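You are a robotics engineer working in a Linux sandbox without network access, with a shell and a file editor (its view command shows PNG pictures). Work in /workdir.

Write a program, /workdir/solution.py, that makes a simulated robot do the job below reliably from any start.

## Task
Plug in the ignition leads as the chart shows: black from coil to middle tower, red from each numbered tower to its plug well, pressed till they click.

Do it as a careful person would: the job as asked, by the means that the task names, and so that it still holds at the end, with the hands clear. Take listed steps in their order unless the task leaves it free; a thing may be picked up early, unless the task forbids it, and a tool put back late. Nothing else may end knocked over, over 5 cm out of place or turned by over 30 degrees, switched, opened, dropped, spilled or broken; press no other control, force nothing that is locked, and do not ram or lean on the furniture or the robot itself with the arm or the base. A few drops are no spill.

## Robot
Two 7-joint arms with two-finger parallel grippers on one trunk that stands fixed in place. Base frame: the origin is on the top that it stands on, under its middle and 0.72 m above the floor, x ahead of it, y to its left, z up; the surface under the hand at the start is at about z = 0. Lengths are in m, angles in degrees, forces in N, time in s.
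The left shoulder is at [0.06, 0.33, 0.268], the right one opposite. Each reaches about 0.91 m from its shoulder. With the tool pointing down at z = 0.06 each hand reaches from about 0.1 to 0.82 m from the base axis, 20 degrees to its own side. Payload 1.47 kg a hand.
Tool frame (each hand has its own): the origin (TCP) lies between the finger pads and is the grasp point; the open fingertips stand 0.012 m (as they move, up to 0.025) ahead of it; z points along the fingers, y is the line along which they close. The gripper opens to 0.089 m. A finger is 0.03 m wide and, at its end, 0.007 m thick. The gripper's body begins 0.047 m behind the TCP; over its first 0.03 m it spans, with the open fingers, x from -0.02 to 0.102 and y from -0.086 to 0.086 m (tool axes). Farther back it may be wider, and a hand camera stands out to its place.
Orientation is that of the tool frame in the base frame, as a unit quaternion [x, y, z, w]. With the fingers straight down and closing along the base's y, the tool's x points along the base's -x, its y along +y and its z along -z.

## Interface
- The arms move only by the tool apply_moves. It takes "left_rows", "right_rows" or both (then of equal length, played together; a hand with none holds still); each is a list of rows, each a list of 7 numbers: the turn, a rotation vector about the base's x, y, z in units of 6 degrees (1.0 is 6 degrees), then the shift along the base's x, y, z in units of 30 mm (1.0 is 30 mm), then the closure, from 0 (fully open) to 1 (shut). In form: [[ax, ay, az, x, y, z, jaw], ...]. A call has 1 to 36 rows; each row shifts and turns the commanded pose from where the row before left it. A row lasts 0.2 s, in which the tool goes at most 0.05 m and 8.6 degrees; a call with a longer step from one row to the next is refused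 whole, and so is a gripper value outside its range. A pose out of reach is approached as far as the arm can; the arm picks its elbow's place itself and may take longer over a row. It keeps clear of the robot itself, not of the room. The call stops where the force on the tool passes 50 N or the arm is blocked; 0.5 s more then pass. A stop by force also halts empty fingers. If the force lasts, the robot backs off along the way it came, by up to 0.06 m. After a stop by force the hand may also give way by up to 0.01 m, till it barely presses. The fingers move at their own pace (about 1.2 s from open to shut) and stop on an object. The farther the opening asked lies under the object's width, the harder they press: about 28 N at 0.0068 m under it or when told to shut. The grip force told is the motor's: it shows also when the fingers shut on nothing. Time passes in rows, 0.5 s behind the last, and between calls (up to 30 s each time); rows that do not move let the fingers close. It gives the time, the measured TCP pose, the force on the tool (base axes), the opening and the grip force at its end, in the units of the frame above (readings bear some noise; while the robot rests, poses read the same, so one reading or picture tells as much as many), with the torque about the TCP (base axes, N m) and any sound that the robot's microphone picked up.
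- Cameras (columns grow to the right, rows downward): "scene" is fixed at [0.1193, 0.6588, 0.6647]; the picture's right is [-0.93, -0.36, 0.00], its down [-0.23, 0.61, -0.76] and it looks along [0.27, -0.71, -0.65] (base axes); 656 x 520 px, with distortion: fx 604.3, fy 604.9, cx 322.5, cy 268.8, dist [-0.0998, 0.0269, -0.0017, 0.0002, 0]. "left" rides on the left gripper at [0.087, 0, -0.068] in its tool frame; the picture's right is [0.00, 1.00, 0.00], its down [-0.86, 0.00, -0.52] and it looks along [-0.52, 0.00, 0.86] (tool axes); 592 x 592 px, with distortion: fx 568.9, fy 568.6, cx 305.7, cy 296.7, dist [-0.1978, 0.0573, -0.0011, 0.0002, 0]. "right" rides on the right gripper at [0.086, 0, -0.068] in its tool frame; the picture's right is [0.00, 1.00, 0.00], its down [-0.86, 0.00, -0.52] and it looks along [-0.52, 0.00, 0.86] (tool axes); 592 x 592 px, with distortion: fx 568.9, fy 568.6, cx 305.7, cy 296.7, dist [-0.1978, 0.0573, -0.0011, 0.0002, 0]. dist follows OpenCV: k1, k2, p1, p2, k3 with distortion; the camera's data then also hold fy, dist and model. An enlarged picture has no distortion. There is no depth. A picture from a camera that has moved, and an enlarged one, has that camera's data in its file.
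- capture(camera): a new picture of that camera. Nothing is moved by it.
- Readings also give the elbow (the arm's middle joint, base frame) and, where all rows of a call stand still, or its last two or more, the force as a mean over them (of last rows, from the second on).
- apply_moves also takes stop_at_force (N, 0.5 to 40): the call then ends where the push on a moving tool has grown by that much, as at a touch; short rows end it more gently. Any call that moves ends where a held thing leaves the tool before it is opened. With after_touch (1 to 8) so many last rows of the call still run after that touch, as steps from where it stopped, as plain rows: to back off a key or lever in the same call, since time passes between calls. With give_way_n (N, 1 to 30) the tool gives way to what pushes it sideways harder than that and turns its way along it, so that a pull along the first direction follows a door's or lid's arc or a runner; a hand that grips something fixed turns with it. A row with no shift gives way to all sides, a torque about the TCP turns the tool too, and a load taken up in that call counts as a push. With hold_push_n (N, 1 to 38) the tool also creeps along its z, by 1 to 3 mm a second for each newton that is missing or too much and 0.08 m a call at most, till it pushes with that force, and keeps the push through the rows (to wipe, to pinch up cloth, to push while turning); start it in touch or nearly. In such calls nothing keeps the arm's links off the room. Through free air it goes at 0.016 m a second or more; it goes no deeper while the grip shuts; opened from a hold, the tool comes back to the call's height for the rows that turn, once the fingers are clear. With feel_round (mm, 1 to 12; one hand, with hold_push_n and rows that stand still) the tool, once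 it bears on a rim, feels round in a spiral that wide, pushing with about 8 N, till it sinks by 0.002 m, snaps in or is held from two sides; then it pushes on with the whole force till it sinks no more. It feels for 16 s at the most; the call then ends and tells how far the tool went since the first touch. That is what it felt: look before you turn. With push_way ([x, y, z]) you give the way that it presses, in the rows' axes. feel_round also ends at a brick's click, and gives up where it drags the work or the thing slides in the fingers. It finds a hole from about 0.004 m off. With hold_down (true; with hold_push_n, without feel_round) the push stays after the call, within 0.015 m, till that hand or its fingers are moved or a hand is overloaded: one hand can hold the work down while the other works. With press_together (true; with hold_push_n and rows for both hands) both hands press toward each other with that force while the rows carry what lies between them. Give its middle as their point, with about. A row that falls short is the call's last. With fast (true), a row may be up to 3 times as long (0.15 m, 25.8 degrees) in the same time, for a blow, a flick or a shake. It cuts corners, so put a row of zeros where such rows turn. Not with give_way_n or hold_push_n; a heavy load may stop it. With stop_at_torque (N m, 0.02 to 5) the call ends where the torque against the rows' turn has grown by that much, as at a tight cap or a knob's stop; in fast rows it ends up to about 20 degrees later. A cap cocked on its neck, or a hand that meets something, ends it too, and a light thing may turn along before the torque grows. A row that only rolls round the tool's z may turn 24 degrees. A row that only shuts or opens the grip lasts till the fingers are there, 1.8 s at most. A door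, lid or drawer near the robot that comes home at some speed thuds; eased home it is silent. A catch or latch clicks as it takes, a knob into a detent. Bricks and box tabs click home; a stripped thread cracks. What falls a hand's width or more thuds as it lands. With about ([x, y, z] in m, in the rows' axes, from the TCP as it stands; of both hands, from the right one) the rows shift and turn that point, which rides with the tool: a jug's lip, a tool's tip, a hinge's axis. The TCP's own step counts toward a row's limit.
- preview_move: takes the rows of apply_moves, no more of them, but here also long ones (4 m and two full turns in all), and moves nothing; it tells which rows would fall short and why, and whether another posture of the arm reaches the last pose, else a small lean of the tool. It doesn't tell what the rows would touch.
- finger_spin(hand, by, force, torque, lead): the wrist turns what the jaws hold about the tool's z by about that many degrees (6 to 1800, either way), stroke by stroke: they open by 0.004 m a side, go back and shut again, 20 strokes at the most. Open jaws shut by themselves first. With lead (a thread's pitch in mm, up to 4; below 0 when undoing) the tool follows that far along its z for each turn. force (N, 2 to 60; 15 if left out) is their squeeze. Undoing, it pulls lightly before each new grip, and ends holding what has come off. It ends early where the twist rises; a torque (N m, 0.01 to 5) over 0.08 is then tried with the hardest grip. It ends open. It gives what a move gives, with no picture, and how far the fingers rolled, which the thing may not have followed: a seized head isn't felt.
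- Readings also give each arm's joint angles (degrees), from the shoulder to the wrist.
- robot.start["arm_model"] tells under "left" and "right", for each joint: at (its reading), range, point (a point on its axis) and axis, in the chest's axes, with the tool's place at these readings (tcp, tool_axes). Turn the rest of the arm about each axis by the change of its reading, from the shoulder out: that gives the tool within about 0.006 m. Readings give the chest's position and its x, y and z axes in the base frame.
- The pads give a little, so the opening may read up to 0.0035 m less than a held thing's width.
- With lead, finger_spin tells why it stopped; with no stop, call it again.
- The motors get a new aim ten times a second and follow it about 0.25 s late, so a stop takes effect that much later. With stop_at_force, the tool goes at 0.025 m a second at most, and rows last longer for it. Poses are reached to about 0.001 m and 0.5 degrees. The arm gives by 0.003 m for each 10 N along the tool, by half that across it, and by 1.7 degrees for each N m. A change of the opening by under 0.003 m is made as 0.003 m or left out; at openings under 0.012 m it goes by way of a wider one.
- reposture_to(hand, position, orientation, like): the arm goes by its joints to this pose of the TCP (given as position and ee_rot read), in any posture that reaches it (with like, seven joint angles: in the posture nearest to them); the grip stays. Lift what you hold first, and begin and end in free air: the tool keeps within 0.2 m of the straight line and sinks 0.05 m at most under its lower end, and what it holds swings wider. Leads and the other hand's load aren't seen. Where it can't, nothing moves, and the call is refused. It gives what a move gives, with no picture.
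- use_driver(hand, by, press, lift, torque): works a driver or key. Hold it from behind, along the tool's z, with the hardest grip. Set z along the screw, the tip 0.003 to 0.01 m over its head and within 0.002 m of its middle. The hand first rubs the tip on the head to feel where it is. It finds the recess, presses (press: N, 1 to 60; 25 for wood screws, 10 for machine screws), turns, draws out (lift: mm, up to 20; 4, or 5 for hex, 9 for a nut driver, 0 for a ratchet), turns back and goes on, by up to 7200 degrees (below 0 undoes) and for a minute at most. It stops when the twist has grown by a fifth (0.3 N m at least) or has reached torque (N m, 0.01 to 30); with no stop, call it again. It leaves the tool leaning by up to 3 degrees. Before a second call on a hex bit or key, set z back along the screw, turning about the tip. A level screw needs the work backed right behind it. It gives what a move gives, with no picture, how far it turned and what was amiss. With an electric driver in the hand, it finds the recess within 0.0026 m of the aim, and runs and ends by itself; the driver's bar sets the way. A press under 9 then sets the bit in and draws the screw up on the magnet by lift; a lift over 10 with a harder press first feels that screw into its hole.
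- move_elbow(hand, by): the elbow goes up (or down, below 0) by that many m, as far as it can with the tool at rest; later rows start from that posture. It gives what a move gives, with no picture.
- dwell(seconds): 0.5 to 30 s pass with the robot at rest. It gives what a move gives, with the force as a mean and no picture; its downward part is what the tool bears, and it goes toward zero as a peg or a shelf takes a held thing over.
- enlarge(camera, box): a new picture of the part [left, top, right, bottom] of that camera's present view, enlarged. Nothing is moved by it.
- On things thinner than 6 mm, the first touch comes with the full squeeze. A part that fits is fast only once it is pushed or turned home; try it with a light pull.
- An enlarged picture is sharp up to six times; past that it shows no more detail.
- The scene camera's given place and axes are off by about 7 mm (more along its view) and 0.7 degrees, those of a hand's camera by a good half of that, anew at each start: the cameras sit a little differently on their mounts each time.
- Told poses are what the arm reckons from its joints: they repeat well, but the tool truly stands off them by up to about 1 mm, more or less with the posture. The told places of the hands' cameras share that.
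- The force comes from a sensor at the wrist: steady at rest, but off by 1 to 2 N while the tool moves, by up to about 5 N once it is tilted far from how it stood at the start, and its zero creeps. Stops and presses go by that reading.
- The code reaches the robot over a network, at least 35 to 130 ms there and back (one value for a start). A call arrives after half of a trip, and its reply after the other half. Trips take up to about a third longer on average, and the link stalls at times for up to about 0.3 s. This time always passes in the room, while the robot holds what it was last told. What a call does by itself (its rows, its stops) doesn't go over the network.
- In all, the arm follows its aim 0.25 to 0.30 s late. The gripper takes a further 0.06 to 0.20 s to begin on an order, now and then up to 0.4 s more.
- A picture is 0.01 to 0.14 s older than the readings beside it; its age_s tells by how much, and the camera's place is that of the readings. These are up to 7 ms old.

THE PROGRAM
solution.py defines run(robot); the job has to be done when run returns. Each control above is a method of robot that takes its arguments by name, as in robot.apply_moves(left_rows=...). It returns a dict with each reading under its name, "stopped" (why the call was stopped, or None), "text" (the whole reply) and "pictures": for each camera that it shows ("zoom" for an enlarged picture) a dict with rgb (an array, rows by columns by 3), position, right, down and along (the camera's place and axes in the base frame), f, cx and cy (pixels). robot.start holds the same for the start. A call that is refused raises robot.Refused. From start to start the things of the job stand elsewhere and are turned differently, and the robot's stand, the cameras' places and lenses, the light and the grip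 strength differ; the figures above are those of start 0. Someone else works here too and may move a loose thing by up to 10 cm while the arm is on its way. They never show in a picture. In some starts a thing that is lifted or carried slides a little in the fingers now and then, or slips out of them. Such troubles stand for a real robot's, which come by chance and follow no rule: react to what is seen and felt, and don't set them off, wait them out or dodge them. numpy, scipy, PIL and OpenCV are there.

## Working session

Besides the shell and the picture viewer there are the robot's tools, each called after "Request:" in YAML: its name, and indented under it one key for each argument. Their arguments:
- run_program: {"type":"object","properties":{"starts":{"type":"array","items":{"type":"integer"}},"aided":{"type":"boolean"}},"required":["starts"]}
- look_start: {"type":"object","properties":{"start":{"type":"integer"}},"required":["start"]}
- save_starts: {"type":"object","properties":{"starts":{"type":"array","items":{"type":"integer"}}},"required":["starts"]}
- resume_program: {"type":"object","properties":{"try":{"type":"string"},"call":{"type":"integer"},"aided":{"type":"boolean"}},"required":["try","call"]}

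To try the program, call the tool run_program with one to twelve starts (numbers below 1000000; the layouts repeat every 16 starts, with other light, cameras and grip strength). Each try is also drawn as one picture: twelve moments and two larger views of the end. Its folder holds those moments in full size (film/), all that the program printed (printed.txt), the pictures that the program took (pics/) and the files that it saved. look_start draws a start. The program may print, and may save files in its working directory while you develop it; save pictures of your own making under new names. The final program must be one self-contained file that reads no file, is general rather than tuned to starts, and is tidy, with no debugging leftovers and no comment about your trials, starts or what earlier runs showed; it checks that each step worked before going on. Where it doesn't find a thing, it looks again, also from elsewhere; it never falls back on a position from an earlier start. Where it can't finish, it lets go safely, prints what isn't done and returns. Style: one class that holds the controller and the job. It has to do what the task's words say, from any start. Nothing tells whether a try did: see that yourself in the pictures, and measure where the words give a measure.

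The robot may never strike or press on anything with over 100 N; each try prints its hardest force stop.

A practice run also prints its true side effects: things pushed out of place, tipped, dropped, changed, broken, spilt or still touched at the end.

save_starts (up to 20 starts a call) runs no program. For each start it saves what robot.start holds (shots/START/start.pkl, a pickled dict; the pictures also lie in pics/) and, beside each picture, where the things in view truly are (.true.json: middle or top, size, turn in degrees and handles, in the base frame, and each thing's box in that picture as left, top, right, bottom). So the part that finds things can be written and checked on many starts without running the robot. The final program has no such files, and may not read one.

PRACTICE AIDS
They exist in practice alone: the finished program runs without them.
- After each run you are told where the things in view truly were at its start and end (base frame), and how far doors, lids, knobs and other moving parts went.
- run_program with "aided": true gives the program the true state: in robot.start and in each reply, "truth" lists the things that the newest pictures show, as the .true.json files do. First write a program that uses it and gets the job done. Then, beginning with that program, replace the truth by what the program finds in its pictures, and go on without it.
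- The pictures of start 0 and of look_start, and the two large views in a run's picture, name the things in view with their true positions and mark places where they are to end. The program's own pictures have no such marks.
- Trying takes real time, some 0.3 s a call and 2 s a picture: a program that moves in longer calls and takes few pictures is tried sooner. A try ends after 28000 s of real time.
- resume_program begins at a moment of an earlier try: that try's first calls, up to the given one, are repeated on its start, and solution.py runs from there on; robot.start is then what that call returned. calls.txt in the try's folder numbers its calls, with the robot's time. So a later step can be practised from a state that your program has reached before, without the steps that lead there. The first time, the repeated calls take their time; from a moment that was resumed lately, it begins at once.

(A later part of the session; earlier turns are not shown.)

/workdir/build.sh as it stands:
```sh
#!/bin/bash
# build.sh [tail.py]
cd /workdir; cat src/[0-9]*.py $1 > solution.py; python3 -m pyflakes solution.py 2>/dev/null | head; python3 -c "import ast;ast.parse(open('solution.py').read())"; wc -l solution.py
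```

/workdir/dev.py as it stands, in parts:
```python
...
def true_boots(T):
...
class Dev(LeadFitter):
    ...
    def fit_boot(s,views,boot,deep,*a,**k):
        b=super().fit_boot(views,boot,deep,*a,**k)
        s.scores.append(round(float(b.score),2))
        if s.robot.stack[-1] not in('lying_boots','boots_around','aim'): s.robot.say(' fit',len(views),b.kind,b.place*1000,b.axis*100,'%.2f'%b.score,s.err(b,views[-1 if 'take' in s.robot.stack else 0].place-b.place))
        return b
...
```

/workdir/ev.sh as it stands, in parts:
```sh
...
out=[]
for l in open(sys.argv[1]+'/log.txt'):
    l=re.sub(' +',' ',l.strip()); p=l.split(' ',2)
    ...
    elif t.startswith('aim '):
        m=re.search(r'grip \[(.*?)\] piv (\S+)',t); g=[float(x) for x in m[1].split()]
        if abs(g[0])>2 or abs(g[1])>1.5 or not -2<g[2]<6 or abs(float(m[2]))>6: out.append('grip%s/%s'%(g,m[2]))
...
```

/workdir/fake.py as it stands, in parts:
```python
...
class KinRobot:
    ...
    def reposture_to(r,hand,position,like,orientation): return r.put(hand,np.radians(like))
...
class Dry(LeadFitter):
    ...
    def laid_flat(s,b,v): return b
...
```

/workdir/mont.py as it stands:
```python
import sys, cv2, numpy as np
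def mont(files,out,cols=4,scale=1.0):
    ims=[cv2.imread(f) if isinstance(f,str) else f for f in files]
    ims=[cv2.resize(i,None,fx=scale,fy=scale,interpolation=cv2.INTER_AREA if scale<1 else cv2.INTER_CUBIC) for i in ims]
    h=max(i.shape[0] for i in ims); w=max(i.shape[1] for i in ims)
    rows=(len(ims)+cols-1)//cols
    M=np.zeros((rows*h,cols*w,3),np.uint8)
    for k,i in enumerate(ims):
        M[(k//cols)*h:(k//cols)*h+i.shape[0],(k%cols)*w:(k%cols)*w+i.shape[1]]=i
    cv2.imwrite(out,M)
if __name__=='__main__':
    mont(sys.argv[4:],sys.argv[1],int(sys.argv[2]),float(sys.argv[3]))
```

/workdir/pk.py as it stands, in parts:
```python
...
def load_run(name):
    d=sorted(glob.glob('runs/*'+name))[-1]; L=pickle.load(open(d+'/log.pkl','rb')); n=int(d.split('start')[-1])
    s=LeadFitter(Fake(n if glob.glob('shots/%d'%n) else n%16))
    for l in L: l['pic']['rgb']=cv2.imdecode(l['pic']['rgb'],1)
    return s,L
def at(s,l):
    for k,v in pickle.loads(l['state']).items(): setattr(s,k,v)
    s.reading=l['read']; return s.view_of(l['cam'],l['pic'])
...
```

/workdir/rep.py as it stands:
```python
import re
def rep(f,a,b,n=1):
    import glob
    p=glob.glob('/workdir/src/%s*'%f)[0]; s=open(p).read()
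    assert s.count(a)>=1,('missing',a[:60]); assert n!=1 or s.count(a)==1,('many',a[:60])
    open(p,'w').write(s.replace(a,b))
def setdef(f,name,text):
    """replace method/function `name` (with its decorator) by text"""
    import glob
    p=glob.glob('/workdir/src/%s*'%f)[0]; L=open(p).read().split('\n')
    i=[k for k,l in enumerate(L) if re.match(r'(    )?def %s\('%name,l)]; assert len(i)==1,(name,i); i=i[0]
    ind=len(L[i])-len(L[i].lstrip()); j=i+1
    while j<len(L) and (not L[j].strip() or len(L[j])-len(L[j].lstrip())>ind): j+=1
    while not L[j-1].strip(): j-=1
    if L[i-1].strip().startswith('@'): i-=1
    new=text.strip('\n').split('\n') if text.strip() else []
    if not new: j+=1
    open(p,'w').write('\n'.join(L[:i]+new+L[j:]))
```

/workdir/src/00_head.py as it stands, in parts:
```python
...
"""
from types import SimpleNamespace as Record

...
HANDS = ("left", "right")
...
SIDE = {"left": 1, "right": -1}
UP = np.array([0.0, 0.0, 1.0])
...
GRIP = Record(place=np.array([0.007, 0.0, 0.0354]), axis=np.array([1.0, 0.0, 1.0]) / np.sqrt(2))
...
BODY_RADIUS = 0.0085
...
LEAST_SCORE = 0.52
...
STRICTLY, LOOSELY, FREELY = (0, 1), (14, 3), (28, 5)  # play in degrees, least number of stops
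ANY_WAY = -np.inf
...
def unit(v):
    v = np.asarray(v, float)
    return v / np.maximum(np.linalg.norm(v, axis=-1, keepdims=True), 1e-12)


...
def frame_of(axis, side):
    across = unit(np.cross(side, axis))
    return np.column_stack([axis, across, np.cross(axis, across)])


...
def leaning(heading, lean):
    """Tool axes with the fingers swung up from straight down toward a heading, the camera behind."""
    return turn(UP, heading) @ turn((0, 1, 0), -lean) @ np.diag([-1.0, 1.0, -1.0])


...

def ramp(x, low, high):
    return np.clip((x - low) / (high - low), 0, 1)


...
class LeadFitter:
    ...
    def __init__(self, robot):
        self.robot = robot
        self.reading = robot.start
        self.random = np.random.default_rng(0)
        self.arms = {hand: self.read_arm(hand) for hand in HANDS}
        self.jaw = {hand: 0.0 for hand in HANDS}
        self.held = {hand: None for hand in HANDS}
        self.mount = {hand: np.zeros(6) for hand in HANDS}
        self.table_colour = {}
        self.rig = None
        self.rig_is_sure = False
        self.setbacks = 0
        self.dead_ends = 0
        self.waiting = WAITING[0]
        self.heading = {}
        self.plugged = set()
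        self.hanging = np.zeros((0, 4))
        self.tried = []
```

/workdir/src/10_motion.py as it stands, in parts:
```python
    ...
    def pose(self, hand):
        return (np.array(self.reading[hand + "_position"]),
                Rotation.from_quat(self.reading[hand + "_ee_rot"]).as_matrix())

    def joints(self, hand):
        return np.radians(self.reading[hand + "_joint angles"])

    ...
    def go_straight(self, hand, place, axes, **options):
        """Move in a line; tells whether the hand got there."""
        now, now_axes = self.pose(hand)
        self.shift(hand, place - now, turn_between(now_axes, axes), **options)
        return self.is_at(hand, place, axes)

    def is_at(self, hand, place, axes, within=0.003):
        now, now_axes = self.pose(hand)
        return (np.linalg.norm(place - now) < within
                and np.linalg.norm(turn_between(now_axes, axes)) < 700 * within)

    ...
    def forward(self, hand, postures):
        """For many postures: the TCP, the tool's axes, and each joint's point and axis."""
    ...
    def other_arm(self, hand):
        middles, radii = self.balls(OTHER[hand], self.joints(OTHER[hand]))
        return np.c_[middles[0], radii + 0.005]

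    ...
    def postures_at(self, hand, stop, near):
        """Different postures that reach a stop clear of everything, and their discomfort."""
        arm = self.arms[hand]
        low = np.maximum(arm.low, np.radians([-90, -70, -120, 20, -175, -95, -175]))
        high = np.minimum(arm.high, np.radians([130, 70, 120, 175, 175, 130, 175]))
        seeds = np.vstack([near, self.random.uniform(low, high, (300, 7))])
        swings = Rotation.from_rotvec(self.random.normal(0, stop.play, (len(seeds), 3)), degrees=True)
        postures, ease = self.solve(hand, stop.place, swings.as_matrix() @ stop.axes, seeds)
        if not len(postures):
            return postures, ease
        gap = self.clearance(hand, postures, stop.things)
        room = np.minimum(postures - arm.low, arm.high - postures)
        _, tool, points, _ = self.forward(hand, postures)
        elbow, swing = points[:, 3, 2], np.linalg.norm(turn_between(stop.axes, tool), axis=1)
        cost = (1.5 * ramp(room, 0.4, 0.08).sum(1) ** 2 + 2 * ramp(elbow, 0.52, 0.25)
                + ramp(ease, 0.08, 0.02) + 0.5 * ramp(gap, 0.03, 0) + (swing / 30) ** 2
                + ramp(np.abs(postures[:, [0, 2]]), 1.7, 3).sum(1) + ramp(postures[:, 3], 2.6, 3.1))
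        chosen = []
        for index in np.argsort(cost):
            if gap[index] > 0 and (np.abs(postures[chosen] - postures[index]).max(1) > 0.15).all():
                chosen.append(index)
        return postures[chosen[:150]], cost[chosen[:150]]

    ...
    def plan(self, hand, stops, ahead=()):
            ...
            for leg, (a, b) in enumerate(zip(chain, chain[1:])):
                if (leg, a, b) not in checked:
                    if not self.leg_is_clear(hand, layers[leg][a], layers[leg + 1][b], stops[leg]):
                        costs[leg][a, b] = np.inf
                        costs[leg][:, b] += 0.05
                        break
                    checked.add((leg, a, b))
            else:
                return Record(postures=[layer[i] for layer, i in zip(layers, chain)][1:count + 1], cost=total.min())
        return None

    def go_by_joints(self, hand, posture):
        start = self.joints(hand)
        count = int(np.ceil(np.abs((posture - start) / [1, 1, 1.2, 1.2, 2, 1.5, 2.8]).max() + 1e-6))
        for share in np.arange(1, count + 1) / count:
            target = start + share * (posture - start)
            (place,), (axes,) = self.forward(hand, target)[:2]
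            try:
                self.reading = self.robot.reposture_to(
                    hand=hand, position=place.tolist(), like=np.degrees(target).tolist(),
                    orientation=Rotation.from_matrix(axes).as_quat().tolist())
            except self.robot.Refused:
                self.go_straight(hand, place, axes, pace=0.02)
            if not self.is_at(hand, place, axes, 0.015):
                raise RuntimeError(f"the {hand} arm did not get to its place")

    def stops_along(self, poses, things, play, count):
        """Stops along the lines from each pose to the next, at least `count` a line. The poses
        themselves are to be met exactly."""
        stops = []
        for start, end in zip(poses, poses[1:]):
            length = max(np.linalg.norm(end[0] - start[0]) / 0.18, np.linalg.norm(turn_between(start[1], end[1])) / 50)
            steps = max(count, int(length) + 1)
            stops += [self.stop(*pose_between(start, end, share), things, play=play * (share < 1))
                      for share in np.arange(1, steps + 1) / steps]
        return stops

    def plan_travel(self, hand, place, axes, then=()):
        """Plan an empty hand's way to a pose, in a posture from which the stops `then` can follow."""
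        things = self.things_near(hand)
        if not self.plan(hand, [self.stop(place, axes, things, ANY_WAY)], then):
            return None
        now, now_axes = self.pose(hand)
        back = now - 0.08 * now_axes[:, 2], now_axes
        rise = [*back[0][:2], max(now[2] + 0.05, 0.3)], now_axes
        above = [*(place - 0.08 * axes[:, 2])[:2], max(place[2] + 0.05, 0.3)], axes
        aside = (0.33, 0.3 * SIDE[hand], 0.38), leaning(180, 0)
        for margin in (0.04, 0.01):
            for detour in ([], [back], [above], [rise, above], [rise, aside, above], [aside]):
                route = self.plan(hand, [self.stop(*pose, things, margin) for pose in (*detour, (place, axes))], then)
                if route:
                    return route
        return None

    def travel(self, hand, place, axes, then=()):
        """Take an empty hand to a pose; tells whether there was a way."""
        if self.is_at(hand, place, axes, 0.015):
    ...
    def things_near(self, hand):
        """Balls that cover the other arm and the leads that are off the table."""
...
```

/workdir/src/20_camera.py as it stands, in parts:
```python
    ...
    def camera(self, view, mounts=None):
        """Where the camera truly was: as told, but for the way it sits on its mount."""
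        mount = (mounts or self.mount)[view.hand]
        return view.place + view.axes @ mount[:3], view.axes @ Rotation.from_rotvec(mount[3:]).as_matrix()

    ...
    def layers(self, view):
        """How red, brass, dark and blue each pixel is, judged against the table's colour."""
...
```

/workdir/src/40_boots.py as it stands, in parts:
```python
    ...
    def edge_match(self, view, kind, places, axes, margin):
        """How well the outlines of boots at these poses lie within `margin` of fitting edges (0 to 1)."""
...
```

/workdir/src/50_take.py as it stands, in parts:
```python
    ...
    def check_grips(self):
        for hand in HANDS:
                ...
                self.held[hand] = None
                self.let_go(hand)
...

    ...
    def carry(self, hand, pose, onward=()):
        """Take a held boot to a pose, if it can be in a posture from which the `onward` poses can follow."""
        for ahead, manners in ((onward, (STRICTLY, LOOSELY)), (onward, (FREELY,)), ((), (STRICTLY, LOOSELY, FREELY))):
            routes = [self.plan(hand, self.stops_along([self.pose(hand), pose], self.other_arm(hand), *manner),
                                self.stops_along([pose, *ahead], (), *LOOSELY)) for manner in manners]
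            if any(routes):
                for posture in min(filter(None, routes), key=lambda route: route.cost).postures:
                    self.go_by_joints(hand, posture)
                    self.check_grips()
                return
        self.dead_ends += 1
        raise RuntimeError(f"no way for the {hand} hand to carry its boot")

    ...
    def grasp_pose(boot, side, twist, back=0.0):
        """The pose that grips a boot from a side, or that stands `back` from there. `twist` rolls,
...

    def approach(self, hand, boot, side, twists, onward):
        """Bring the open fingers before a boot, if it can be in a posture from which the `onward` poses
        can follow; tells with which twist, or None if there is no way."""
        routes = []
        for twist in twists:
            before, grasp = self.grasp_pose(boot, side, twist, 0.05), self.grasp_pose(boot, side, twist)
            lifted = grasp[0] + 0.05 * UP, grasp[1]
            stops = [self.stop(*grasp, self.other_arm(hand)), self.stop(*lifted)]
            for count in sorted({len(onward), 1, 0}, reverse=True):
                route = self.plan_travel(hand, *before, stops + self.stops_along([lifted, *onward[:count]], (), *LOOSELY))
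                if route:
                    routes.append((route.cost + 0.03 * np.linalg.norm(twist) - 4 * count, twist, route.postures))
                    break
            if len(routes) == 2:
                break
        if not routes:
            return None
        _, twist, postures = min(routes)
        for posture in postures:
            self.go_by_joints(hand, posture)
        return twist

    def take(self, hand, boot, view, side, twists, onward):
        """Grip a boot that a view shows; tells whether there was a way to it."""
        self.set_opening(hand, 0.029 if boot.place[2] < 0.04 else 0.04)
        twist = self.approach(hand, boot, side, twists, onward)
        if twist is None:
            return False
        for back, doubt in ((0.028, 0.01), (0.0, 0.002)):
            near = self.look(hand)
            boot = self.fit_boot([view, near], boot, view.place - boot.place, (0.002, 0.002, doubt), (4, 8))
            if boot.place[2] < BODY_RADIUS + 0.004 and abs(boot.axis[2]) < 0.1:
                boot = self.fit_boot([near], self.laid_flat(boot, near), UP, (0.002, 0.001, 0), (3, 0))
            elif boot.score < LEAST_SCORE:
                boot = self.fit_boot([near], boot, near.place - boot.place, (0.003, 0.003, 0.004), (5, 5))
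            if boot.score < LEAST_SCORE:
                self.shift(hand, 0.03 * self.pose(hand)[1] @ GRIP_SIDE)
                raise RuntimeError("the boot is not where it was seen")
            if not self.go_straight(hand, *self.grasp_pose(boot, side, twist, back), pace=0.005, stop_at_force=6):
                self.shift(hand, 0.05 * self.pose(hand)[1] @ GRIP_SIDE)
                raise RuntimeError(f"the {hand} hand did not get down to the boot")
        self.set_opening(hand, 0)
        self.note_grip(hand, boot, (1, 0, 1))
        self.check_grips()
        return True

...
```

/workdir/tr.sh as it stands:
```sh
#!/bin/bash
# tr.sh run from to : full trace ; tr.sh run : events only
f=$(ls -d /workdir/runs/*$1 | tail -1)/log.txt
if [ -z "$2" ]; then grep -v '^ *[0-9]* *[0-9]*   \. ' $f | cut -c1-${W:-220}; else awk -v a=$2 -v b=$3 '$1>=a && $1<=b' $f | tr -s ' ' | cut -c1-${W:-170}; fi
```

```bash
cd /workdir && cat fake.py fall.sh; nproc
```

```text
"""kinematic dry run of the job: no physics, perception from the truth"""
from off import *
import json,copy,os
def truth_of(n):
    T={}
    for f in glob.glob('shots/%d/pics/*.true.json'%n)+glob.glob('shots/%d/pics/*.true.json'%(n+16)):
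        J=json.load(open(f)); J=J if isinstance(J,list) else [v for v in J.values() if isinstance(v,list)][0]
        for t in J: T[(t['name'],tuple(np.round(t['centre'],2)))]=t
    return list(T.values())
class KinRobot:
    class Refused(Exception): pass
    def __init__(r,n): r.start=pickle.load(open('shots/%d/start.pkl'%n,'rb')); r.state={k:v for k,v in r.start.items()}; r.state['stopped']=None; r.n=0; r.log=[]
    def put(r,h,q):
        (p,),(R,)=r.s.forward(h,q)[:2]; r.state=dict(r.state); r.n+=1
        r.state.update({h+'_position':p,h+'_ee_rot':Rotation.from_matrix(R).as_quat(),h+'_joint angles':np.degrees(q)}); r.log.append((h,np.degrees(q).round())); return r.state
    def reposture_to(r,hand,position,like,orientation): return r.put(hand,np.radians(like))
    def dwell(r,seconds): return r.state
    def apply_moves(r,**k):
        for h in HANDS:
            if h+'_rows' in k:
                q=np.radians(r.state[h+'_joint angles']); (p,),(R,)=r.s.forward(h,q)[:2]
                for row in k[h+'_rows']:
                    p=p+np.array(row[3:6])*.03; R=Rotation.from_rotvec(np.array(row[:3])*6,degrees=True).as_matrix()@R
                    Q=r.s.solve(h,p,R,q[None])[0]
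                    if len(Q): q=Q[0]
                r.put(h,q); r.state[h+'_width']=max(.0167,.0888*(1-row[6]))
        return r.state
class Dry(LeadFitter):
    def __init__(s,n):
        r=KinRobot(n); super().__init__(r); r.s=s; T=truth_of(n); s.notes=[]
        g=[t for t in T if 'rig' in t['name']][0]; s.true_rig=Record(place=np.array(g['centre'])*[1,1,0],axes=turn(UP,g['yaw']))
        s.B=s.distinct([Record(score=.7,**vars(b)) for b in true_boots(T)])
    def view_of(s,h,p): return s.look(h)
    def look(s,h,box=None):
        p,R=s.pose(h); return Record(hand=h,place=p+R@CAMERA_PLACE,colour=np.ones((2,2,3)),free=np.ones((2,2)))
    def look_at(s,h,*a):
        v=super().look_at(h,*a)
        if v is None: s.notes.append('nolook %s %s'%(h,np.round(a[2])))
        return v
    def spot_rig(s,v): return copy.deepcopy(s.true_rig)
    def fit_rig(s,*a,**k): return copy.deepcopy(s.true_rig)
    def lying_boots(s,v,kind): return [b for b in s.B if b.kind==kind and b.place[2]<.03 and v.hand=='left']
    def crowding(s,v,b): return s.random.uniform(0,.1)
    def fit_boot(s,v,b,*a): return b
    def laid_flat(s,b,v): return b
    def boots_around(s,v,kind,place):
        hb=s.held_boot(OTHER[v.hand]); d=turn(UP,s.random.normal(0,8))@unit(-s.pose(OTHER[v.hand])[1][:,0]*[1,1,0]); k=kind=='black'; t=np.radians(41 if k else 15)
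        return [Record(kind=kind,score=.7,place=hb.place+d*(.247 if k else .22)-UP*(.07 if k else .17),axis=d*np.sin(t)-UP*np.cos(t))]
    def take(s,h,b,*a):
        ok=super().take(h,b,*a); s.notes.append('%s%s'%(h[0].upper() if b.place[2]<.03 else h[0],'' if ok else '!'))
        if ok and hasattr(b,'lead'): s.B=[o for o in s.B if o.lead!=b.lead]
        return ok
    def aim(s,h,name): pass
    def approach(s,*a):
        t=super().approach(*a)
        if t and t[2]: s.notes.append('tw%d'%t[2])
        return t
    verbose=False
    def plan(s,h,stops,ahead=()):
        r=super().plan(h,stops,ahead); stops=[*stops,*ahead]
        if s.verbose:
            import inspect; who=[f.function for f in inspect.stack()[1:4]]
            def d(st):
                z=st.axes[:,2]; y=st.axes[:,1]; hd=heading_of(np.cross(y,UP)); return '%s h%.0f l%.0f'%((st.place*100).round(),hd,np.degrees(np.arctan2(z@turn(UP,hd)[:,0],-z[2])))
            if r is None:
                keep=copy.deepcopy(s.random)
                print('FAIL',h,who,np.degrees(s.joints(h)).round())
                for st in stops: print('    ',d(st),len(s.postures_at(h,st,s.joints(h)[None])[0]),len(s.postures_at(h,s.stop(st.place,st.axes),s.joints(h)[None])[0]))
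                s.random=keep
            elif s.verbose>1: print('ok',h,who,'%.1f'%r.cost,d(stops[0]),np.degrees(r.postures[0]).round(),np.degrees(r.postures[-1]).round())
        return r
    def enter(s,h,name): return True
    def check_sockets(s): s.survey()
    def looking_at(s,*a): s.la=a[1:]; return super().looking_at(*a)
    def watch(s,h,name):
        super().watch(h,name)
        if abs(s.la[1]-heading_of(s.rig.axes[:,0])-SOCKETS[name].watch[0])>1: s.notes.append('watch%s'%np.round(s.la))
    def press_home(s,h,name,rest):
        p,R=s.pose(h); ok=s.go_straight(h,p-UP*(HOVER+KINDS[SOCKETS[name].kind].tip_length+.01),R,pace=.01)
        s.notes.append(name[0]+name[-1]+('' if ok else '!')); s.seats[name]=np.degrees(s.joints(h)).round(); return True
if __name__=='__main__':
    for n in map(int,sys.argv[1:]):
        s=Dry(n); s.verbose=int(os.environ.get('V',0)); s.seats={}; t=time.time()
        try: s.run()
        except RuntimeError as e: s.notes.append(str(e))
        print(n,len(s.B),s.true_rig.place[:2],round(heading_of(s.true_rig.axes[:,0])),' '.join(s.notes),'calls',s.robot.n,'%.0fs'%(time.time()-t),flush=True)
        if len(sys.argv)==2:
            for k,v in s.seats.items(): print(k,v)
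(OMP_NUM_THREADS=1 OPENBLAS_NUM_THREADS=1 python3 fake.py 0 1 2 3 4 5 6 7 > f1.txt 2>&1 & OMP_NUM_THREADS=1 OPENBLAS_NUM_THREADS=1 python3 fake.py 8 9 10 11 12 13 14 15 >f2.txt 2>&1; wait; cat f1.txt f2.txt | grep -v "^All leads" | uniq | cut -c1-200)
2
```

```bash
cd /workdir && W=200 ./tr.sh 014_start1 272 300 | cut -c1-200; ls runs/014_start1 runs/014_start1/film
```

```text
272 466 . repos right [ 313.1 -315.8 376.6] F [ 0.5 0.2 -0.5] w 88.8/22.4 [ 66 -35 -31 117 153 -83 -103] ['survey']
273 468 . repos right [ 252.1 -169.5 397.5] F [ 0.2 0.6 -1.2] w 88.8/22.4 [ 64 -29 4 120 153 -78 -110] ['survey']
274 470 . apply right [ 252.3 -169.6 397.6] F [ 0.6 0.5 -1.4] w 88.8/88.4 [ 64 -29 3 120 153 -78 -110] ['survey']
275 470 spot_rig off 4.2
275 470 lying_boots [('short', [333, 227, 8], 0.7)]
275 470 lying_boots [('long', [461, 0, 9], 0.54)]
275 470 lying_boots []
275 470 lying_boots [('long', [348, -161, 8], 0.72)]
276 474 . repos right [ 531.9 -209.5 592.2] F [ 0.8 3.9 -3.4] w 88.8/88.4 [ 35 -35 -12 127 73 5 -28] ['park']
277 476 . repos right [ 300.2 -450.1 300. ] F [ 0.4 0.3 -0.1] w 88.8/88.4 [ 5 -41 -27 135 -9 88 56] ['park']
277 476 > take left
278 478 . apply left [251.6 169.9 397.3] F [ 0.1 -0.6 0.6] w 28.4/88.4 [ 66 -60 0 140 -28 86 65] ['take']
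279 481 . repos left [319.2 141. 251. ] F [-0.3 -1. 0.5] w 28.4/88.4 [ 59 -28 0 143 -34 75 108] ['approach']
280 483 . repos left [331.4 198.5 78.2] F [ 0. -0.2 0.6] w 28.4/88.4 [ 54 4 -4 145 -40 65 152] ['approach']
280 483 < approach (0, 0, -18)
281 483 fit 2 short [330.1 225.8 20.7] [-5. 99.6 -6.8] 0.63 err(ax,lat,deep) [-3.5 -0.7 11.5] ang [-2.2 -3.9]
282 485 . apply left [329.1 199.1 68. ] F [-0.1 -0.3 0.8] w 28.4/88.4 [ 53 3 -5 147 -40 61 153] ['take']
283 485 fit 2 short [330.1 226.7 19.2] [-4.9 99.7 -6.2] 0.61 err(ax,lat,deep) [-2.4 -1. 10.1] ang [-2.2 -3.5]
284 487 . apply left [330.2 197.3 38.2] F [ 0. -0.5 0.7] w 28.4/88.4 [ 53 9 -5 146 -41 57 156] ['take']
285 488 . apply left [330. 197.3 38.4] F [-0.3 -0.5 1.8] w 14.8/88.4 [ 53 9 -5 146 -41 57 156] ['take']
285 488 < take True
286 490 . apply left [329.7 197.7 87.6] F [-0.2 -0.7 0.3] w 14.8/88.4 [ 53 0 -4 147 -38 64 151] ['pick_up']
286 490 > take_hanging right
287 493 . repos left [309.8 170. 180.4] F [ 0. -0.9 0.2] w 14.8/88.4 [ 49 -26 -5 150 -20 65 137] ['carry']
288 494 . repos left [289.6 141.2 271.4] F [-0.7 -0.8 -0.3] w 14.8/88.4 [ 42 -36 -4 141 1 75 129] ['carry']
289 496 . repos left [269.7 112.9 364.2] F [-0.3 -1.1 -0.1] w 14.8/88.4 [ 36 -46 -1 137 15 77 126] ['carry']
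290 504 . dwell right [ 300.2 -450.3 300. ] F [ 0.7 0.8 -0.2] w 14.4/88.4 [ 5 -40 -27 135 -9 88 56] ['take_hanging']
291 505 . apply left [269.7 112.9 364. ] F [-0.4 -1.1 0.2] w 23.6/88.4 [ 36 -46 -1 137 15 77 126] ['let_go']
291 505 NOTE left ['let_go'] ['heard: thud']
292 507 . apply left [267.7 145.3 401. ] F [-0.6 -0.7 0.2] w 23.6/88.4 [ 34 -48 -4 132 14 85 125] ['let_go']
292 507 TROUBLE the left hand has no hold on its boot take_hanging
292 507 > pick_up
293 510 . repos left [333.9 16.4 563.6] F [-0.5 -1.2 0.7] w 23.6/88.4 [ 54 -48 1 140 84 5 15] ['survey']
294 513 . repos left [191.7 240.1 296.9] F [ 0.1 -0.7 0.6] w 23.6/88.4 [ 76 -49 6 150 153 -75 -93] ['survey']
295 515 . apply left [191.8 239.9 297. ] F [-0.1 -0.7 0.7] w 88.8/88.4 [ 76 -49 6 150 153 -75 -93] ['survey']
297 518 . repos left [470.4 160.3 509. ] F [-0.8 -1.2 0.4] w 88.8/88.4 [ 37 -44 -8 143 73 6 -20] ['park']
298 520 . repos left [299.8 450.2 299.6] F [-0.7 -1.1 0.3] w 88.8/88.4 [ -3 -39 -21 135 -5 87 51] ['park']
299 523 . repos right [ 471. -171.8 520.4] F [ 0.7 3.9 -3.2] w 88.8/88.4 [ 36 -45 -9 142 73 8 -22] ['survey']
300 525 . repos right [ 192.1 -239.8 297. ] F [ 0. 0.3 -1.4] w 88.8/88.4 [ 68 -50 9 149 156 -73 -99] ['survey']
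runs/014_start1:
calls.txt
film
film.png
log.pkl
log.txt
pics
printed.txt
solution.py

runs/014_start1/film:
00_0s.png
01_23s.png
02_60s.png
03_90s.png
04_116s.png
05_162s.png
06_201s.png
07_281s.png
08_350s.png
09_435s.png
10_598s.png
11_662s.png
```

```bash
cd /workdir && cat pk.py off.py t_aim.py; ls runs
```

```text
"""load a run's log.pkl"""
from off import *
def load_run(name):
    d=sorted(glob.glob('runs/*'+name))[-1]; L=pickle.load(open(d+'/log.pkl','rb')); n=int(d.split('start')[-1])
    s=LeadFitter(Fake(n if glob.glob('shots/%d'%n) else n%16))
    for l in L: l['pic']['rgb']=cv2.imdecode(l['pic']['rgb'],1)
    return s,L
def at(s,l):
    for k,v in pickle.loads(l['state']).items(): setattr(s,k,v)
    s.reading=l['read']; return s.view_of(l['cam'],l['pic'])
if __name__=='__main__':
    s,L=load_run(sys.argv[1]); sel=sys.argv[4:]; ims=[]
    for l in L:
        if any((str(l['n'])==x) if x.isdigit() else l['tag'].endswith(x) for x in sel):
            im=cv2.resize(bgr(l),(592,592)); cv2.putText(im,'%d %s'%(l['n'],l['cam']),(5,40),0,1.4,(0,255,255),3); ims.append(im)
    mont(ims,'v/a.png',int(sys.argv[2]),float(sys.argv[3]))
"""offline harness"""
import pickle,glob,time,sys
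for f in sorted(glob.glob('src/[0-9]*.py')): pass
exec(compile(''.join(open(f).read() for f in sorted(glob.glob('src/[0-9]*.py'))),'all','exec'))
from mont import mont
np.set_printoptions(suppress=True,linewidth=200,precision=2)
class Fake:
    def __init__(s,n): s.start=pickle.load(open('shots/%d/start.pkl'%n,'rb'))
def load(f,n=0):
    L=pickle.load(open(f,'rb')); s=LeadFitter(Fake(n))
    for l in L:
        s.reading=l['read']; l['view']=s.view_of(l['cam'],l['pic']) if l['cam']!='scene' else None
    return s,L
def bgr(l): return l['pic']['rgb'][...,::-1].copy()
def table_colour(s,L):
    for h in HANDS:
        V=[l['view'] for l in L if l['cam']==h and l['tag'] in('boot','pre','survey')]
        s.table_colour[h]=np.median(np.vstack([v.colour[v.free>0] - v.colour[v.free>0][:,1:2] for v in V]),0)
def true_boots(T):
    out=[];C=[(np.array(c),t['name']+str(np.round(t['centre'],2))) for t in T if 'corners' in t and 'lead' in t['name'] for c in t['corners']]
    for t in T:
        if 'boot' in t['name'] and C:
            c=np.array(t['centre']); e,n=min(C,key=lambda e:np.linalg.norm(e[0]-c))
            if np.linalg.norm(e-c)>.04: continue
            d=unit(c-e); k='long' if 'long' in t['name'] else 'black' if 'coil' in n else 'short'
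            out.append(Record(kind=k,place=c+d*(.003 if k=='long' else .0115),axis=d,lead=n))
    return out
from pk import *
import re
src=open('dev.py').read(); exec(src[src.index('def true_boots'):src.index('class Spy')])
np.set_printoptions(precision=1)
for name in sys.argv[1:]:
    s,L=load_run(name); A=[l for l in L if l['tag'].endswith('aim')]; i=0
    while i<len(A):
        l=A[i]; own=at(s,l); h=l['cam']; side=None; i+=1
        if i<len(A) and A[i]['n']==l['n']+1: side=at(s,A[i]); i+=1
        b0=s.held_boot(h); nm=min(SOCKETS,key=lambda n:np.linalg.norm((s.socket(n)-b0.place)[:2]))
        B=true_boots(l['truth']); t=min(B,key=lambda t:np.linalg.norm(t.place-b0.place)) if B else b0; F=frame_of(b0.axis,own.place-b0.place)
        sc=[]; f=s.fit_boot
        def fb(*a): b=f(*a); sc.append('%.2f'%b.score); return b
        s.fit_boot=fb; b=s.see_held(h,own,side); del s.fit_boot; Lt=KINDS[b.kind].tip_length
        ms=[]
        for v in (own,side):
            s.last_score=0; m=v and s.find_mouth(v,s.socket(nm),.006); ms.append('%.2f'%s.last_score+(' %4.1f'%(1000*unit(np.cross(UP,m-v.place))@(m-s.socket(nm))) if m is not None else ' none'))
        print(l['n'],nm,sc,'tip err',(b.place+Lt*b.axis-t.place-Lt*t.axis)@F*1000,np.degrees((b.axis-t.axis)@F)[1:],ms)
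003_start0
004_start0
005_start0
006_start0
007_start0
008_start16
009_start1
009_start11
009_start12
009_start13
009_start14
009_start4
009_start6
009_start9
010_start9
011_start0
012_start0
012_start2
013_start0
014_start1
014_start3
014_start5
014_start6
```

```bash
cd /workdir && cat > t_take.py <<'E'
from pk import *
src=open('dev.py').read(); exec(src[src.index('def true_boots'):src.index('class Spy')])
np.set_printoptions(precision=1)
for name in sys.argv[1:]:
    s,L=load_run(name)
    for i,l in enumerate(L):
        if not l['tag'].endswith('pick_up/take'): continue
        near=at(s,l); h=l['cam']; p,R=s.pose(h)
        B=true_boots(l['truth'])
        if not B: continue
        t=min(B,key=lambda t:np.linalg.norm((t.place-p-R@GRIP.place)[:2]))
        out=[]
        for z in (0.0085,0.0155,0.0225):
            sight=t.place-s.camera(near)[0]
            b=Record(kind=t.kind,place=t.place+sight*(z-t.place[2])/sight[2],axis=unit(t.axis*[1,1,0]))
            b=s.fit_boot([near],b,UP,(0.002,0.001,0),(3,0))
            out.append('%.2f/%.2f'%(b.score,s.edge_match(near,b.kind,b.place[None],b.axis[None],0.0003)[0]))
        b=s.fit_boot([near],t,near.place-t.place,(0.003,0.003,0.01),(5,5))
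        print(name,l['n'],t.kind,'z %.1f tilt %.0f'%(t.place[2]*1000,np.degrees(t.axis[2])),out,'free z %.1f'%(b.place[2]*1000),'%.2f'%s.edge_match(near,b.kind,b.place[None],b.axis[None],0.0003)[0])
E
python3 t_take.py 014_start1 014_start3 014_start5 014_start6 012_start2
```

```text
014_start1 32 black z 9.0 tilt 0 ['0.67/0.62', '0.68/0.48', '0.59/0.38'] free z 6.7 0.62
014_start1 34 black z 9.0 tilt 0 ['0.69/0.64', '0.70/0.47', '0.64/0.35'] free z 7.6 0.65
014_start1 106 short z 9.0 tilt 0 ['0.74/0.67', '0.74/0.59', '0.74/0.43'] free z 8.3 0.67
014_start1 108 short z 9.0 tilt 0 ['0.74/0.68', '0.74/0.55', '0.73/0.35'] free z 8.0 0.68
014_start1 181 long z 10.2 tilt 4 ['0.76/0.67', '0.76/0.65', '0.74/0.44'] free z 10.4 0.70
014_start1 183 long z 10.2 tilt 4 ['0.77/0.67', '0.77/0.63', '0.76/0.38'] free z 10.7 0.72
014_start1 281 short z 9.0 tilt 0 ['0.75/0.68', '0.74/0.61', '0.72/0.43'] free z 8.2 0.68
014_start1 283 short z 9.0 tilt 0 ['0.75/0.68', '0.76/0.58', '0.73/0.38'] free z 8.0 0.68
014_start1 307 short z 8.5 tilt -3 ['0.76/0.69', '0.75/0.61', '0.75/0.44'] free z 7.9 0.69
014_start1 309 short z 8.5 tilt -3 ['0.76/0.69', '0.76/0.56', '0.72/0.35'] free z 8.0 0.69
014_start3 32 black z 9.0 tilt 0 ['0.73/0.68', '0.73/0.60', '0.69/0.45'] free z 9.3 0.68
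014_start3 34 black z 9.0 tilt 0 ['0.73/0.68', '0.73/0.54', '0.70/0.39'] free z 8.3 0.68
014_start3 108 long z 9.0 tilt 0 ['0.75/0.69', '0.76/0.60', '0.69/0.44'] free z 8.9 0.69
014_start3 110 long z 9.0 tilt 0 ['0.76/0.70', '0.77/0.56', '0.62/0.39'] free z 8.8 0.71
014_start3 187 long z 9.0 tilt 0 ['0.76/0.72', '0.77/0.61', '0.70/0.42'] free z 8.8 0.72
014_start3 189 long z 9.0 tilt 0 ['0.77/0.72', '0.78/0.54', '0.65/0.36'] free z 9.0 0.72
014_start3 270 long z 9.0 tilt 0 ['0.76/0.71', '0.77/0.60', '0.71/0.42'] free z 9.1 0.71
014_start3 272 long z 9.0 tilt 0 ['0.77/0.71', '0.78/0.56', '0.70/0.36'] free z 9.6 0.72
014_start5 30 black z 9.0 tilt 0 ['0.70/0.67', '0.71/0.52', '0.68/0.36'] free z 7.1 0.67
014_start5 32 black z 9.0 tilt 0 ['0.71/0.67', '0.71/0.47', '0.59/0.39'] free z 7.2 0.68
014_start5 110 short z 9.0 tilt 0 ['0.76/0.69', '0.76/0.60', '0.75/0.42'] free z 6.8 0.69
014_start5 112 short z 9.0 tilt 0 ['0.76/0.70', '0.76/0.56', '0.73/0.35'] free z 8.0 0.70
014_start5 191 short z 9.0 tilt 0 ['0.76/0.69', '0.76/0.61', '0.75/0.42'] free z 7.3 0.70
014_start5 193 short z 9.0 tilt 0 ['0.76/0.70', '0.76/0.54', '0.71/0.33'] free z 7.4 0.70
014_start5 281 long z 9.0 tilt 0 ['0.77/0.72', '0.77/0.59', '0.69/0.43'] free z 8.6 0.72
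014_start5 283 long z 9.0 tilt 0 ['0.78/0.73', '0.78/0.54', '0.68/0.39'] free z 8.9 0.73
014_start6 31 black z 8.0 tilt -5 ['0.67/0.62', '0.68/0.52', '0.66/0.41'] free z 7.0 0.62
014_start6 33 black z 8.0 tilt -5 ['0.68/0.61', '0.69/0.48', '0.60/0.37'] free z 7.3 0.62
014_start6 111 long z 9.0 tilt 0 ['0.78/0.73', '0.78/0.62', '0.70/0.48'] free z 9.0 0.73
014_start6 113 long z 9.0 tilt 0 ['0.79/0.73', '0.79/0.56', '0.70/0.44'] free z 8.8 0.73
014_start6 189 short z 9.0 tilt 0 ['0.76/0.67', '0.76/0.60', '0.71/0.47'] free z 7.2 0.67
014_start6 191 short z 9.0 tilt 0 ['0.76/0.67', '0.76/0.55', '0.74/0.36'] free z 7.3 0.68
014_start6 271 long z 8.9 tilt -2 ['0.75/0.69', '0.72/0.56', '0.69/0.42'] free z 7.1 0.70
014_start6 273 long z 8.9 tilt -2 ['0.76/0.68', '0.70/0.54', '0.68/0.39'] free z 6.8 0.69
012_start2 31 black z 9.0 tilt 0 ['0.72/0.63', '0.72/0.52', '0.62/0.40'] free z 8.0 0.64
012_start2 33 black z 9.0 tilt 0 ['0.73/0.65', '0.73/0.46', '0.63/0.33'] free z 7.5 0.66
012_start2 117 long z 9.0 tilt 0 ['0.77/0.70', '0.77/0.55', '0.67/0.43'] free z 7.5 0.71
012_start2 119 long z 9.0 tilt 0 ['0.78/0.71', '0.78/0.52', '0.66/0.41'] free z 8.2 0.71
012_start2 134 long z 9.0 tilt 0 ['0.77/0.70', '0.77/0.57', '0.70/0.41'] free z 7.7 0.70
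012_start2 136 long z 9.0 tilt 0 ['0.78/0.71', '0.78/0.52', '0.64/0.40'] free z 8.2 0.71
012_start2 228 long z 9.0 tilt 0 ['0.78/0.70', '0.78/0.57', '0.69/0.43'] free z 7.7 0.71
012_start2 230 long z 9.0 tilt 0 ['0.78/0.71', '0.78/0.52', '0.65/0.38'] free z 8.0 0.71
012_start2 331 short z 9.0 tilt 0 ['0.76/0.67', '0.76/0.59', '0.73/0.46'] free z 8.3 0.67
012_start2 333 short z 9.0 tilt 0 ['0.76/0.68', '0.76/0.53', '0.71/0.36'] free z 7.2 0.69
```

```bash
cd /workdir && cat > t_take2.py <<'E'
from pk import *
import re
src=open('dev.py').read(); exec(src[src.index('def true_boots'):src.index('class Spy')])
np.set_printoptions(precision=1)
E1=[];E2=[]
for name in sys.argv[2:]:
    s,L=load_run(name); log=open(glob.glob('runs/*'+name)[-1]+'/log.txt').read().split('\n')
    for i,l in enumerate(L):
        if not l['tag'].endswith(sys.argv[1]+'/take'): continue
        near=at(s,l); h=l['cam']; p,R=s.pose(h)
        B=true_boots(l['truth'])
        if not B: continue
        t=min(B,key=lambda t:np.linalg.norm((t.place-p-R@GRIP.place)))
        d=unit(near.place-t.place); F=frame_of(t.axis,d)
        b=Record(kind=t.kind,place=t.place+s.random.normal(0,.004,3),axis=unit(t.axis+s.random.normal(0,.08,3)))
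        for sh,sw in (((0.005,0.005,0.01),(6,10)),((0.002,0.002,0.005),(3,6))): b=s.fit_boot([near],b,near.place-b.place,sh,sw)
        e=np.r_[(b.place-t.place)@F*1000,np.degrees((b.axis-t.axis)@F)[1:],b.score*10]; E1.append(e)
        m=[x for x in log if x.split()[:1]==[str(l['n'])] and ' fit ' in x and 'err' in x]
        if m: a=re.findall(r'\[(.*?)\]',m[-1]); E2.append([float(x) for x in (a[-2]+' '+a[-1]).split()])
for E in (E1,E2): E=np.array(E); print(len(E),'mean',E.mean(0),'sd',E.std(0),'min',E.min(0),'max',E.max(0))
E
python3 t_take2.py take_hanging 014_start1 014_start3 014_start5 014_start6 012_start2;python3 t_take2.py pick_up 014_start1 014_start3 014_start5 014_start6 012_start2
```

```text
42 mean [-0.  -0.1 -1.1 -0.6  1.8  7.8] sd [0.6 0.7 1.6 0.8 1.9 0.4] min [-1.8 -1.5 -3.5 -2.5 -3.7  6.8] max [0.9 1.  3.8 1.3 6.2 8.4]
42 mean [-0.3 -0.2 -0.7 -0.7  1.6] sd [0.7 0.6 1.9 0.8 2.2] min [-3.5 -1.5 -6.4 -2.5 -1.8] max [0.6 0.8 2.  1.2 8.5]
44 mean [-0.2 -0.1 -0.9 -0.1  0.7  7.5] sd [0.5 0.5 0.7 0.8 0.8 0.3] min [-1.3 -1.  -2.3 -2.6 -0.5  6.7] max [0.7 1.  0.6 1.2 2.9 7.9]
44 mean [-0.5 -0.1  0.2 -0.1  0.2] sd [0.7 0.6 2.4 0.8 1.5] min [-3.5 -1.  -0.5 -2.2 -3.9] max [ 0.7  1.  11.5  1.2  5. ]
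```

```bash
cd /workdir && cp -r src src_014 && cat > p1.py <<'E'
from rep import *
rep('00','''        self.mount = {hand''','''        self.refused = {hand: np.zeros((0, 7)) for hand in HANDS}
        self.mount = {hand''')
rep('10','''                + ramp(np.abs(postures[:, [0, 2]]), 1.7, 3).sum(1) + ramp(postures[:, 3], 2.6, 3.1))
''','''                + ramp(np.abs(postures[:, [0, 2]]), 1.7, 3).sum(1) + 2 * ramp(postures[:, 3], 2.6, 3.1) ** 2
                + 5 * ramp(np.abs(postures[:, None] - self.refused[hand]).max(-1), 0.6, 0.2).sum(1))
''')
rep('10','''                return Record(postures=[layer[i] for layer, i in zip(layers, chain)][1:count + 1], cost=total.min())
''','''                postures = [layer[index] for layer, index in zip(layers[1:], chain[1:])]
                return Record(legs=list(zip(stops[:count], postures)), cost=total.min())
''')
setdef('10','go_by_joints','''
    def go_by_joints(self, hand, posture):
        """Turn the joints evenly to a posture; tells whether the arm took it."""
        start = self.joints(hand)
        count = int(np.ceil(np.abs((posture - start) / [1, 1, 1.2, 1.2, 2, 1.5, 2.8]).max() + 1e-6))
        for share in np.arange(1, count + 1) / count:
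            target = start + share * (posture - start)
            (place,), (axes,) = self.forward(hand, target)[:2]
            try:
                self.reading = self.robot.reposture_to(
                    hand=hand, position=place.tolist(), like=np.degrees(target).tolist(),
                    orientation=Rotation.from_matrix(axes).as_quat().tolist())
            except self.robot.Refused:
                self.refused[hand] = np.vstack([self.refused[hand], posture])
                return False
            self.check_grips()
            if not self.is_at(hand, place, axes, 0.015):
                raise RuntimeError(f"the {hand} arm did not get to its place")
            if np.abs(self.joints(hand) - target).max() > 0.5:
                return False
        return True

    def follow(self, hand, route, plan_afresh):
        """Go by a route, and by a new one whenever the arm does not take a posture as planned; tells
        whether the hand got through."""
        for _ in range(8):
            if not route:
                break
            for stop, posture in route.legs:
                if not self.go_by_joints(hand, posture):
                    if stop.margin is None:
                        (place,), (axes,) = self.forward(hand, posture)[:2]
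                        self.go_straight(hand, place, axes, pace=0.01, stop_at_force=10)
                        self.check_grips()
                    break
            goal = route.legs[-1][0]
            if self.is_at(hand, goal.place, goal.axes, 0.015):
                return True
            route = plan_afresh()
        return False
''')
setdef('10','plan_travel','''
    def plan_travel(self, hand, place, axes, then=()):
        """Plan an empty hand's way to a pose, in a posture from which the stops `then` can follow."""
        things = self.things_near(hand)
        if not self.plan(hand, [self.stop(place, axes, things, ANY_WAY)], then):
            return None
        now, now_axes = self.pose(hand)
        back = self.stop(now - 0.07 * now_axes[:, 2], now_axes, things, play=8)
        for margin in (0.04, 0.01):
            rise = self.stop([*back.place[:2], max(now[2] + 0.05, 0.32)], now_axes, things, margin, 20)
            above = self.stop([*(place - 0.08 * axes[:, 2])[:2], max(place[2] + 0.05, 0.3)], axes, things, margin, 20)
            aside = self.stop((0.33, 0.3 * SIDE[hand], 0.38), leaning(180, 0), things, margin, 20)
            for detours in ([[]], [[back], [above], [rise], [back, rise]],
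                            [[rise, above], [rise, aside, above], [aside]]):
                routes = [self.plan(hand, [*detour, self.stop(place, axes, things, margin)], then) for detour in detours]
                if any(routes):
                    return cheapest(routes)
        return None
''')
setdef('10','travel','''
    def travel(self, hand, place, axes):
        """Take an empty hand to a pose; tells whether there was a way."""
        plan = partial(self.plan_travel, hand, place, axes)
        return self.is_at(hand, place, axes, 0.015) or self.follow(hand, plan(), plan)
''')
rep('00','from types import','from functools import partial\nfrom types import')
rep('00','''def ramp(''','''def cheapest(options):
    return min(filter(None, options), key=lambda option: option.cost, default=None)


def ramp(''')
setdef('50','carry','''
    def plan_carry(self, hand, pose, onward):
        for ahead, manners in ((onward, (STRICTLY, LOOSELY)), (onward, (FREELY,)), ((), (STRICTLY, LOOSELY, FREELY))):
            routes = [self.plan(hand, self.stops_along([self.pose(hand), pose], self.other_arm(hand), *manner),
                                self.stops_along([pose, *ahead], (), *LOOSELY)) for manner in manners]
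            if any(routes):
                return cheapest(routes)
        return None

    def carry(self, hand, pose, onward=()):
        """Take a held boot to a pose, if it can be in a posture from which the `onward` poses can follow."""
        plan = partial(self.plan_carry, hand, pose, onward)
        if not self.follow(hand, plan(), plan):
            self.dead_ends += 1
            raise RuntimeError(f"no way for the {hand} hand to carry its boot")
''')
setdef('50','approach','''
    def approach(self, hand, boot, side, twists, onward):
        """Bring the open fingers before a boot, if it can be in a posture from which the `onward` poses
        can follow; tells with which twist, or None if there is no way."""
        options = []
        for twist in twists:
            before, grasp = self.grasp_pose(boot, side, twist, 0.05), self.grasp_pose(boot, side, twist)
            lifted = grasp[0] + 0.05 * UP, grasp[1]
            stops = [self.stop(*grasp, self.other_arm(hand)), self.stop(*lifted)]
            for count in sorted({len(onward), 1, 0}, reverse=True):
                then = stops + self.stops_along([lifted, *onward[:count]], (), *LOOSELY)
                plan = partial(self.plan_travel, hand, *before, then)
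                route = plan()
                if route:
                    options.append(Record(cost=route.cost + 0.03 * np.linalg.norm(twist) - 4 * count,
                                          twist=twist, route=route, plan=plan))
                    break
            if len(options) == 2:
                break
        best = cheapest(options)
        return best.twist if best and self.follow(hand, best.route, best.plan) else None
''')
rep('50','''            boot = self.fit_boot([view, near], boot, view.place - boot.place, (0.002, 0.002, doubt), (4, 8))
            if boot.place[2] < BODY_RADIUS + 0.004 and abs(boot.axis[2]) < 0.1:
                boot = self.fit_boot([near], self.laid_flat(boot, near), UP, (0.002, 0.001, 0), (3, 0))
            elif boot.score < LEAST_SCORE:
                boot = self.fit_boot([near], boot, near.place - boot.place, (0.003, 0.003, 0.004), (5, 5))
''','''            boot = self.fit_boot([near], boot, view.place - boot.place, (0.003, 0.003, doubt), (5, 8))
            boot = self.fit_boot([near], boot, near.place - boot.place, (0.002, 0.002, 0.006), (3, 6))
            if boot.place[2] < BODY_RADIUS + 0.002 and abs(boot.axis[2]) < 0.1:
                boot = self.fit_boot([near], self.laid_flat(boot, near), UP, (0.002, 0.001, 0), (3, 0))
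''')
E
python3 p1.py && ./build.sh dev.py && (timeout 570 bash fall.sh)
```

```text
1313 solution.py
0 0 [0.42 0.06] -100 R l mr cl R l w3 t3 R l w2 t2 L r w1 t1 calls 222 57s
1 0 [ 0.42 -0.01] -86 R l mr cl L r w3 t3 L r w2 t2 tw-18 L r w1 t1 calls 209 51s
2 0 [ 0.4  -0.04] -90 R l mr cl R l w3 t3 R l w2 t2 L r w1 t1 calls 211 55s
3 0 [0.41 0.02] -92 R l mr cl L r w3 t3 R l w2 t2 tw-4 L r w1 t1 calls 205 55s
Setback: the right hand did not get down to the boot.
4 0 [ 0.38 -0.15] -95 R l mr cl R l w3 t3 L r w2 t2 L r w1 t1 calls 232 63s
5 0 [ 0.45 -0.04] -95 R l mr cl L r w3 t3 L r w2 t2 R l w1 t1 calls 210 54s
6 0 [0.41 0.02] -85 L r mr cl L r w3 t3 L r w2 t2 R l w1 t1 calls 209 56s
7 0 [ 0.4  -0.01] -83 R l mr cl L r w3 t3 R l w2 t2 L r w1 t1 calls 209 57s
8 0 [0.4  0.01] -97 R l mr cl L r w3 t3 R l w2 t2 R l w1 t1 calls 202 52s
9 0 [ 0.45 -0.04] -81 R l mr cl R l w3 t3 R l w2 t2 tw10 R l w1 t1 calls 217 52s
10 0 [0.42 0.02] -75 R l mr cl R l w3 t3 L r w2 t2 L r w1 t1 calls 218 55s
11 0 [0.4  0.03] -80 R l mr cl R l w3 t3 L r w2 t2 R l w1 t1 calls 215 52s
12 0 [0.42 0.09] -84 R l mr cl L r w3 t3 L r w2 t2 R l w1 t1 calls 213 63s
13 0 [0.41 0.14] -78 R l mr cl R l w3 t3 L r w2 t2 tw4 R l w1 t1 calls 228 64s
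Setback: the right hand did not get down to the boot.
14 0 [ 0.43 -0.02] -100 L r mr cl R l w3 t3 L r w2 t2 L r w1 t1 calls 225 63s
15 0 [ 0.42 -0.01] -96 R l mr cl L r w3! t3 R l w2! t2 R l w1 t1 calls 207 57s
```

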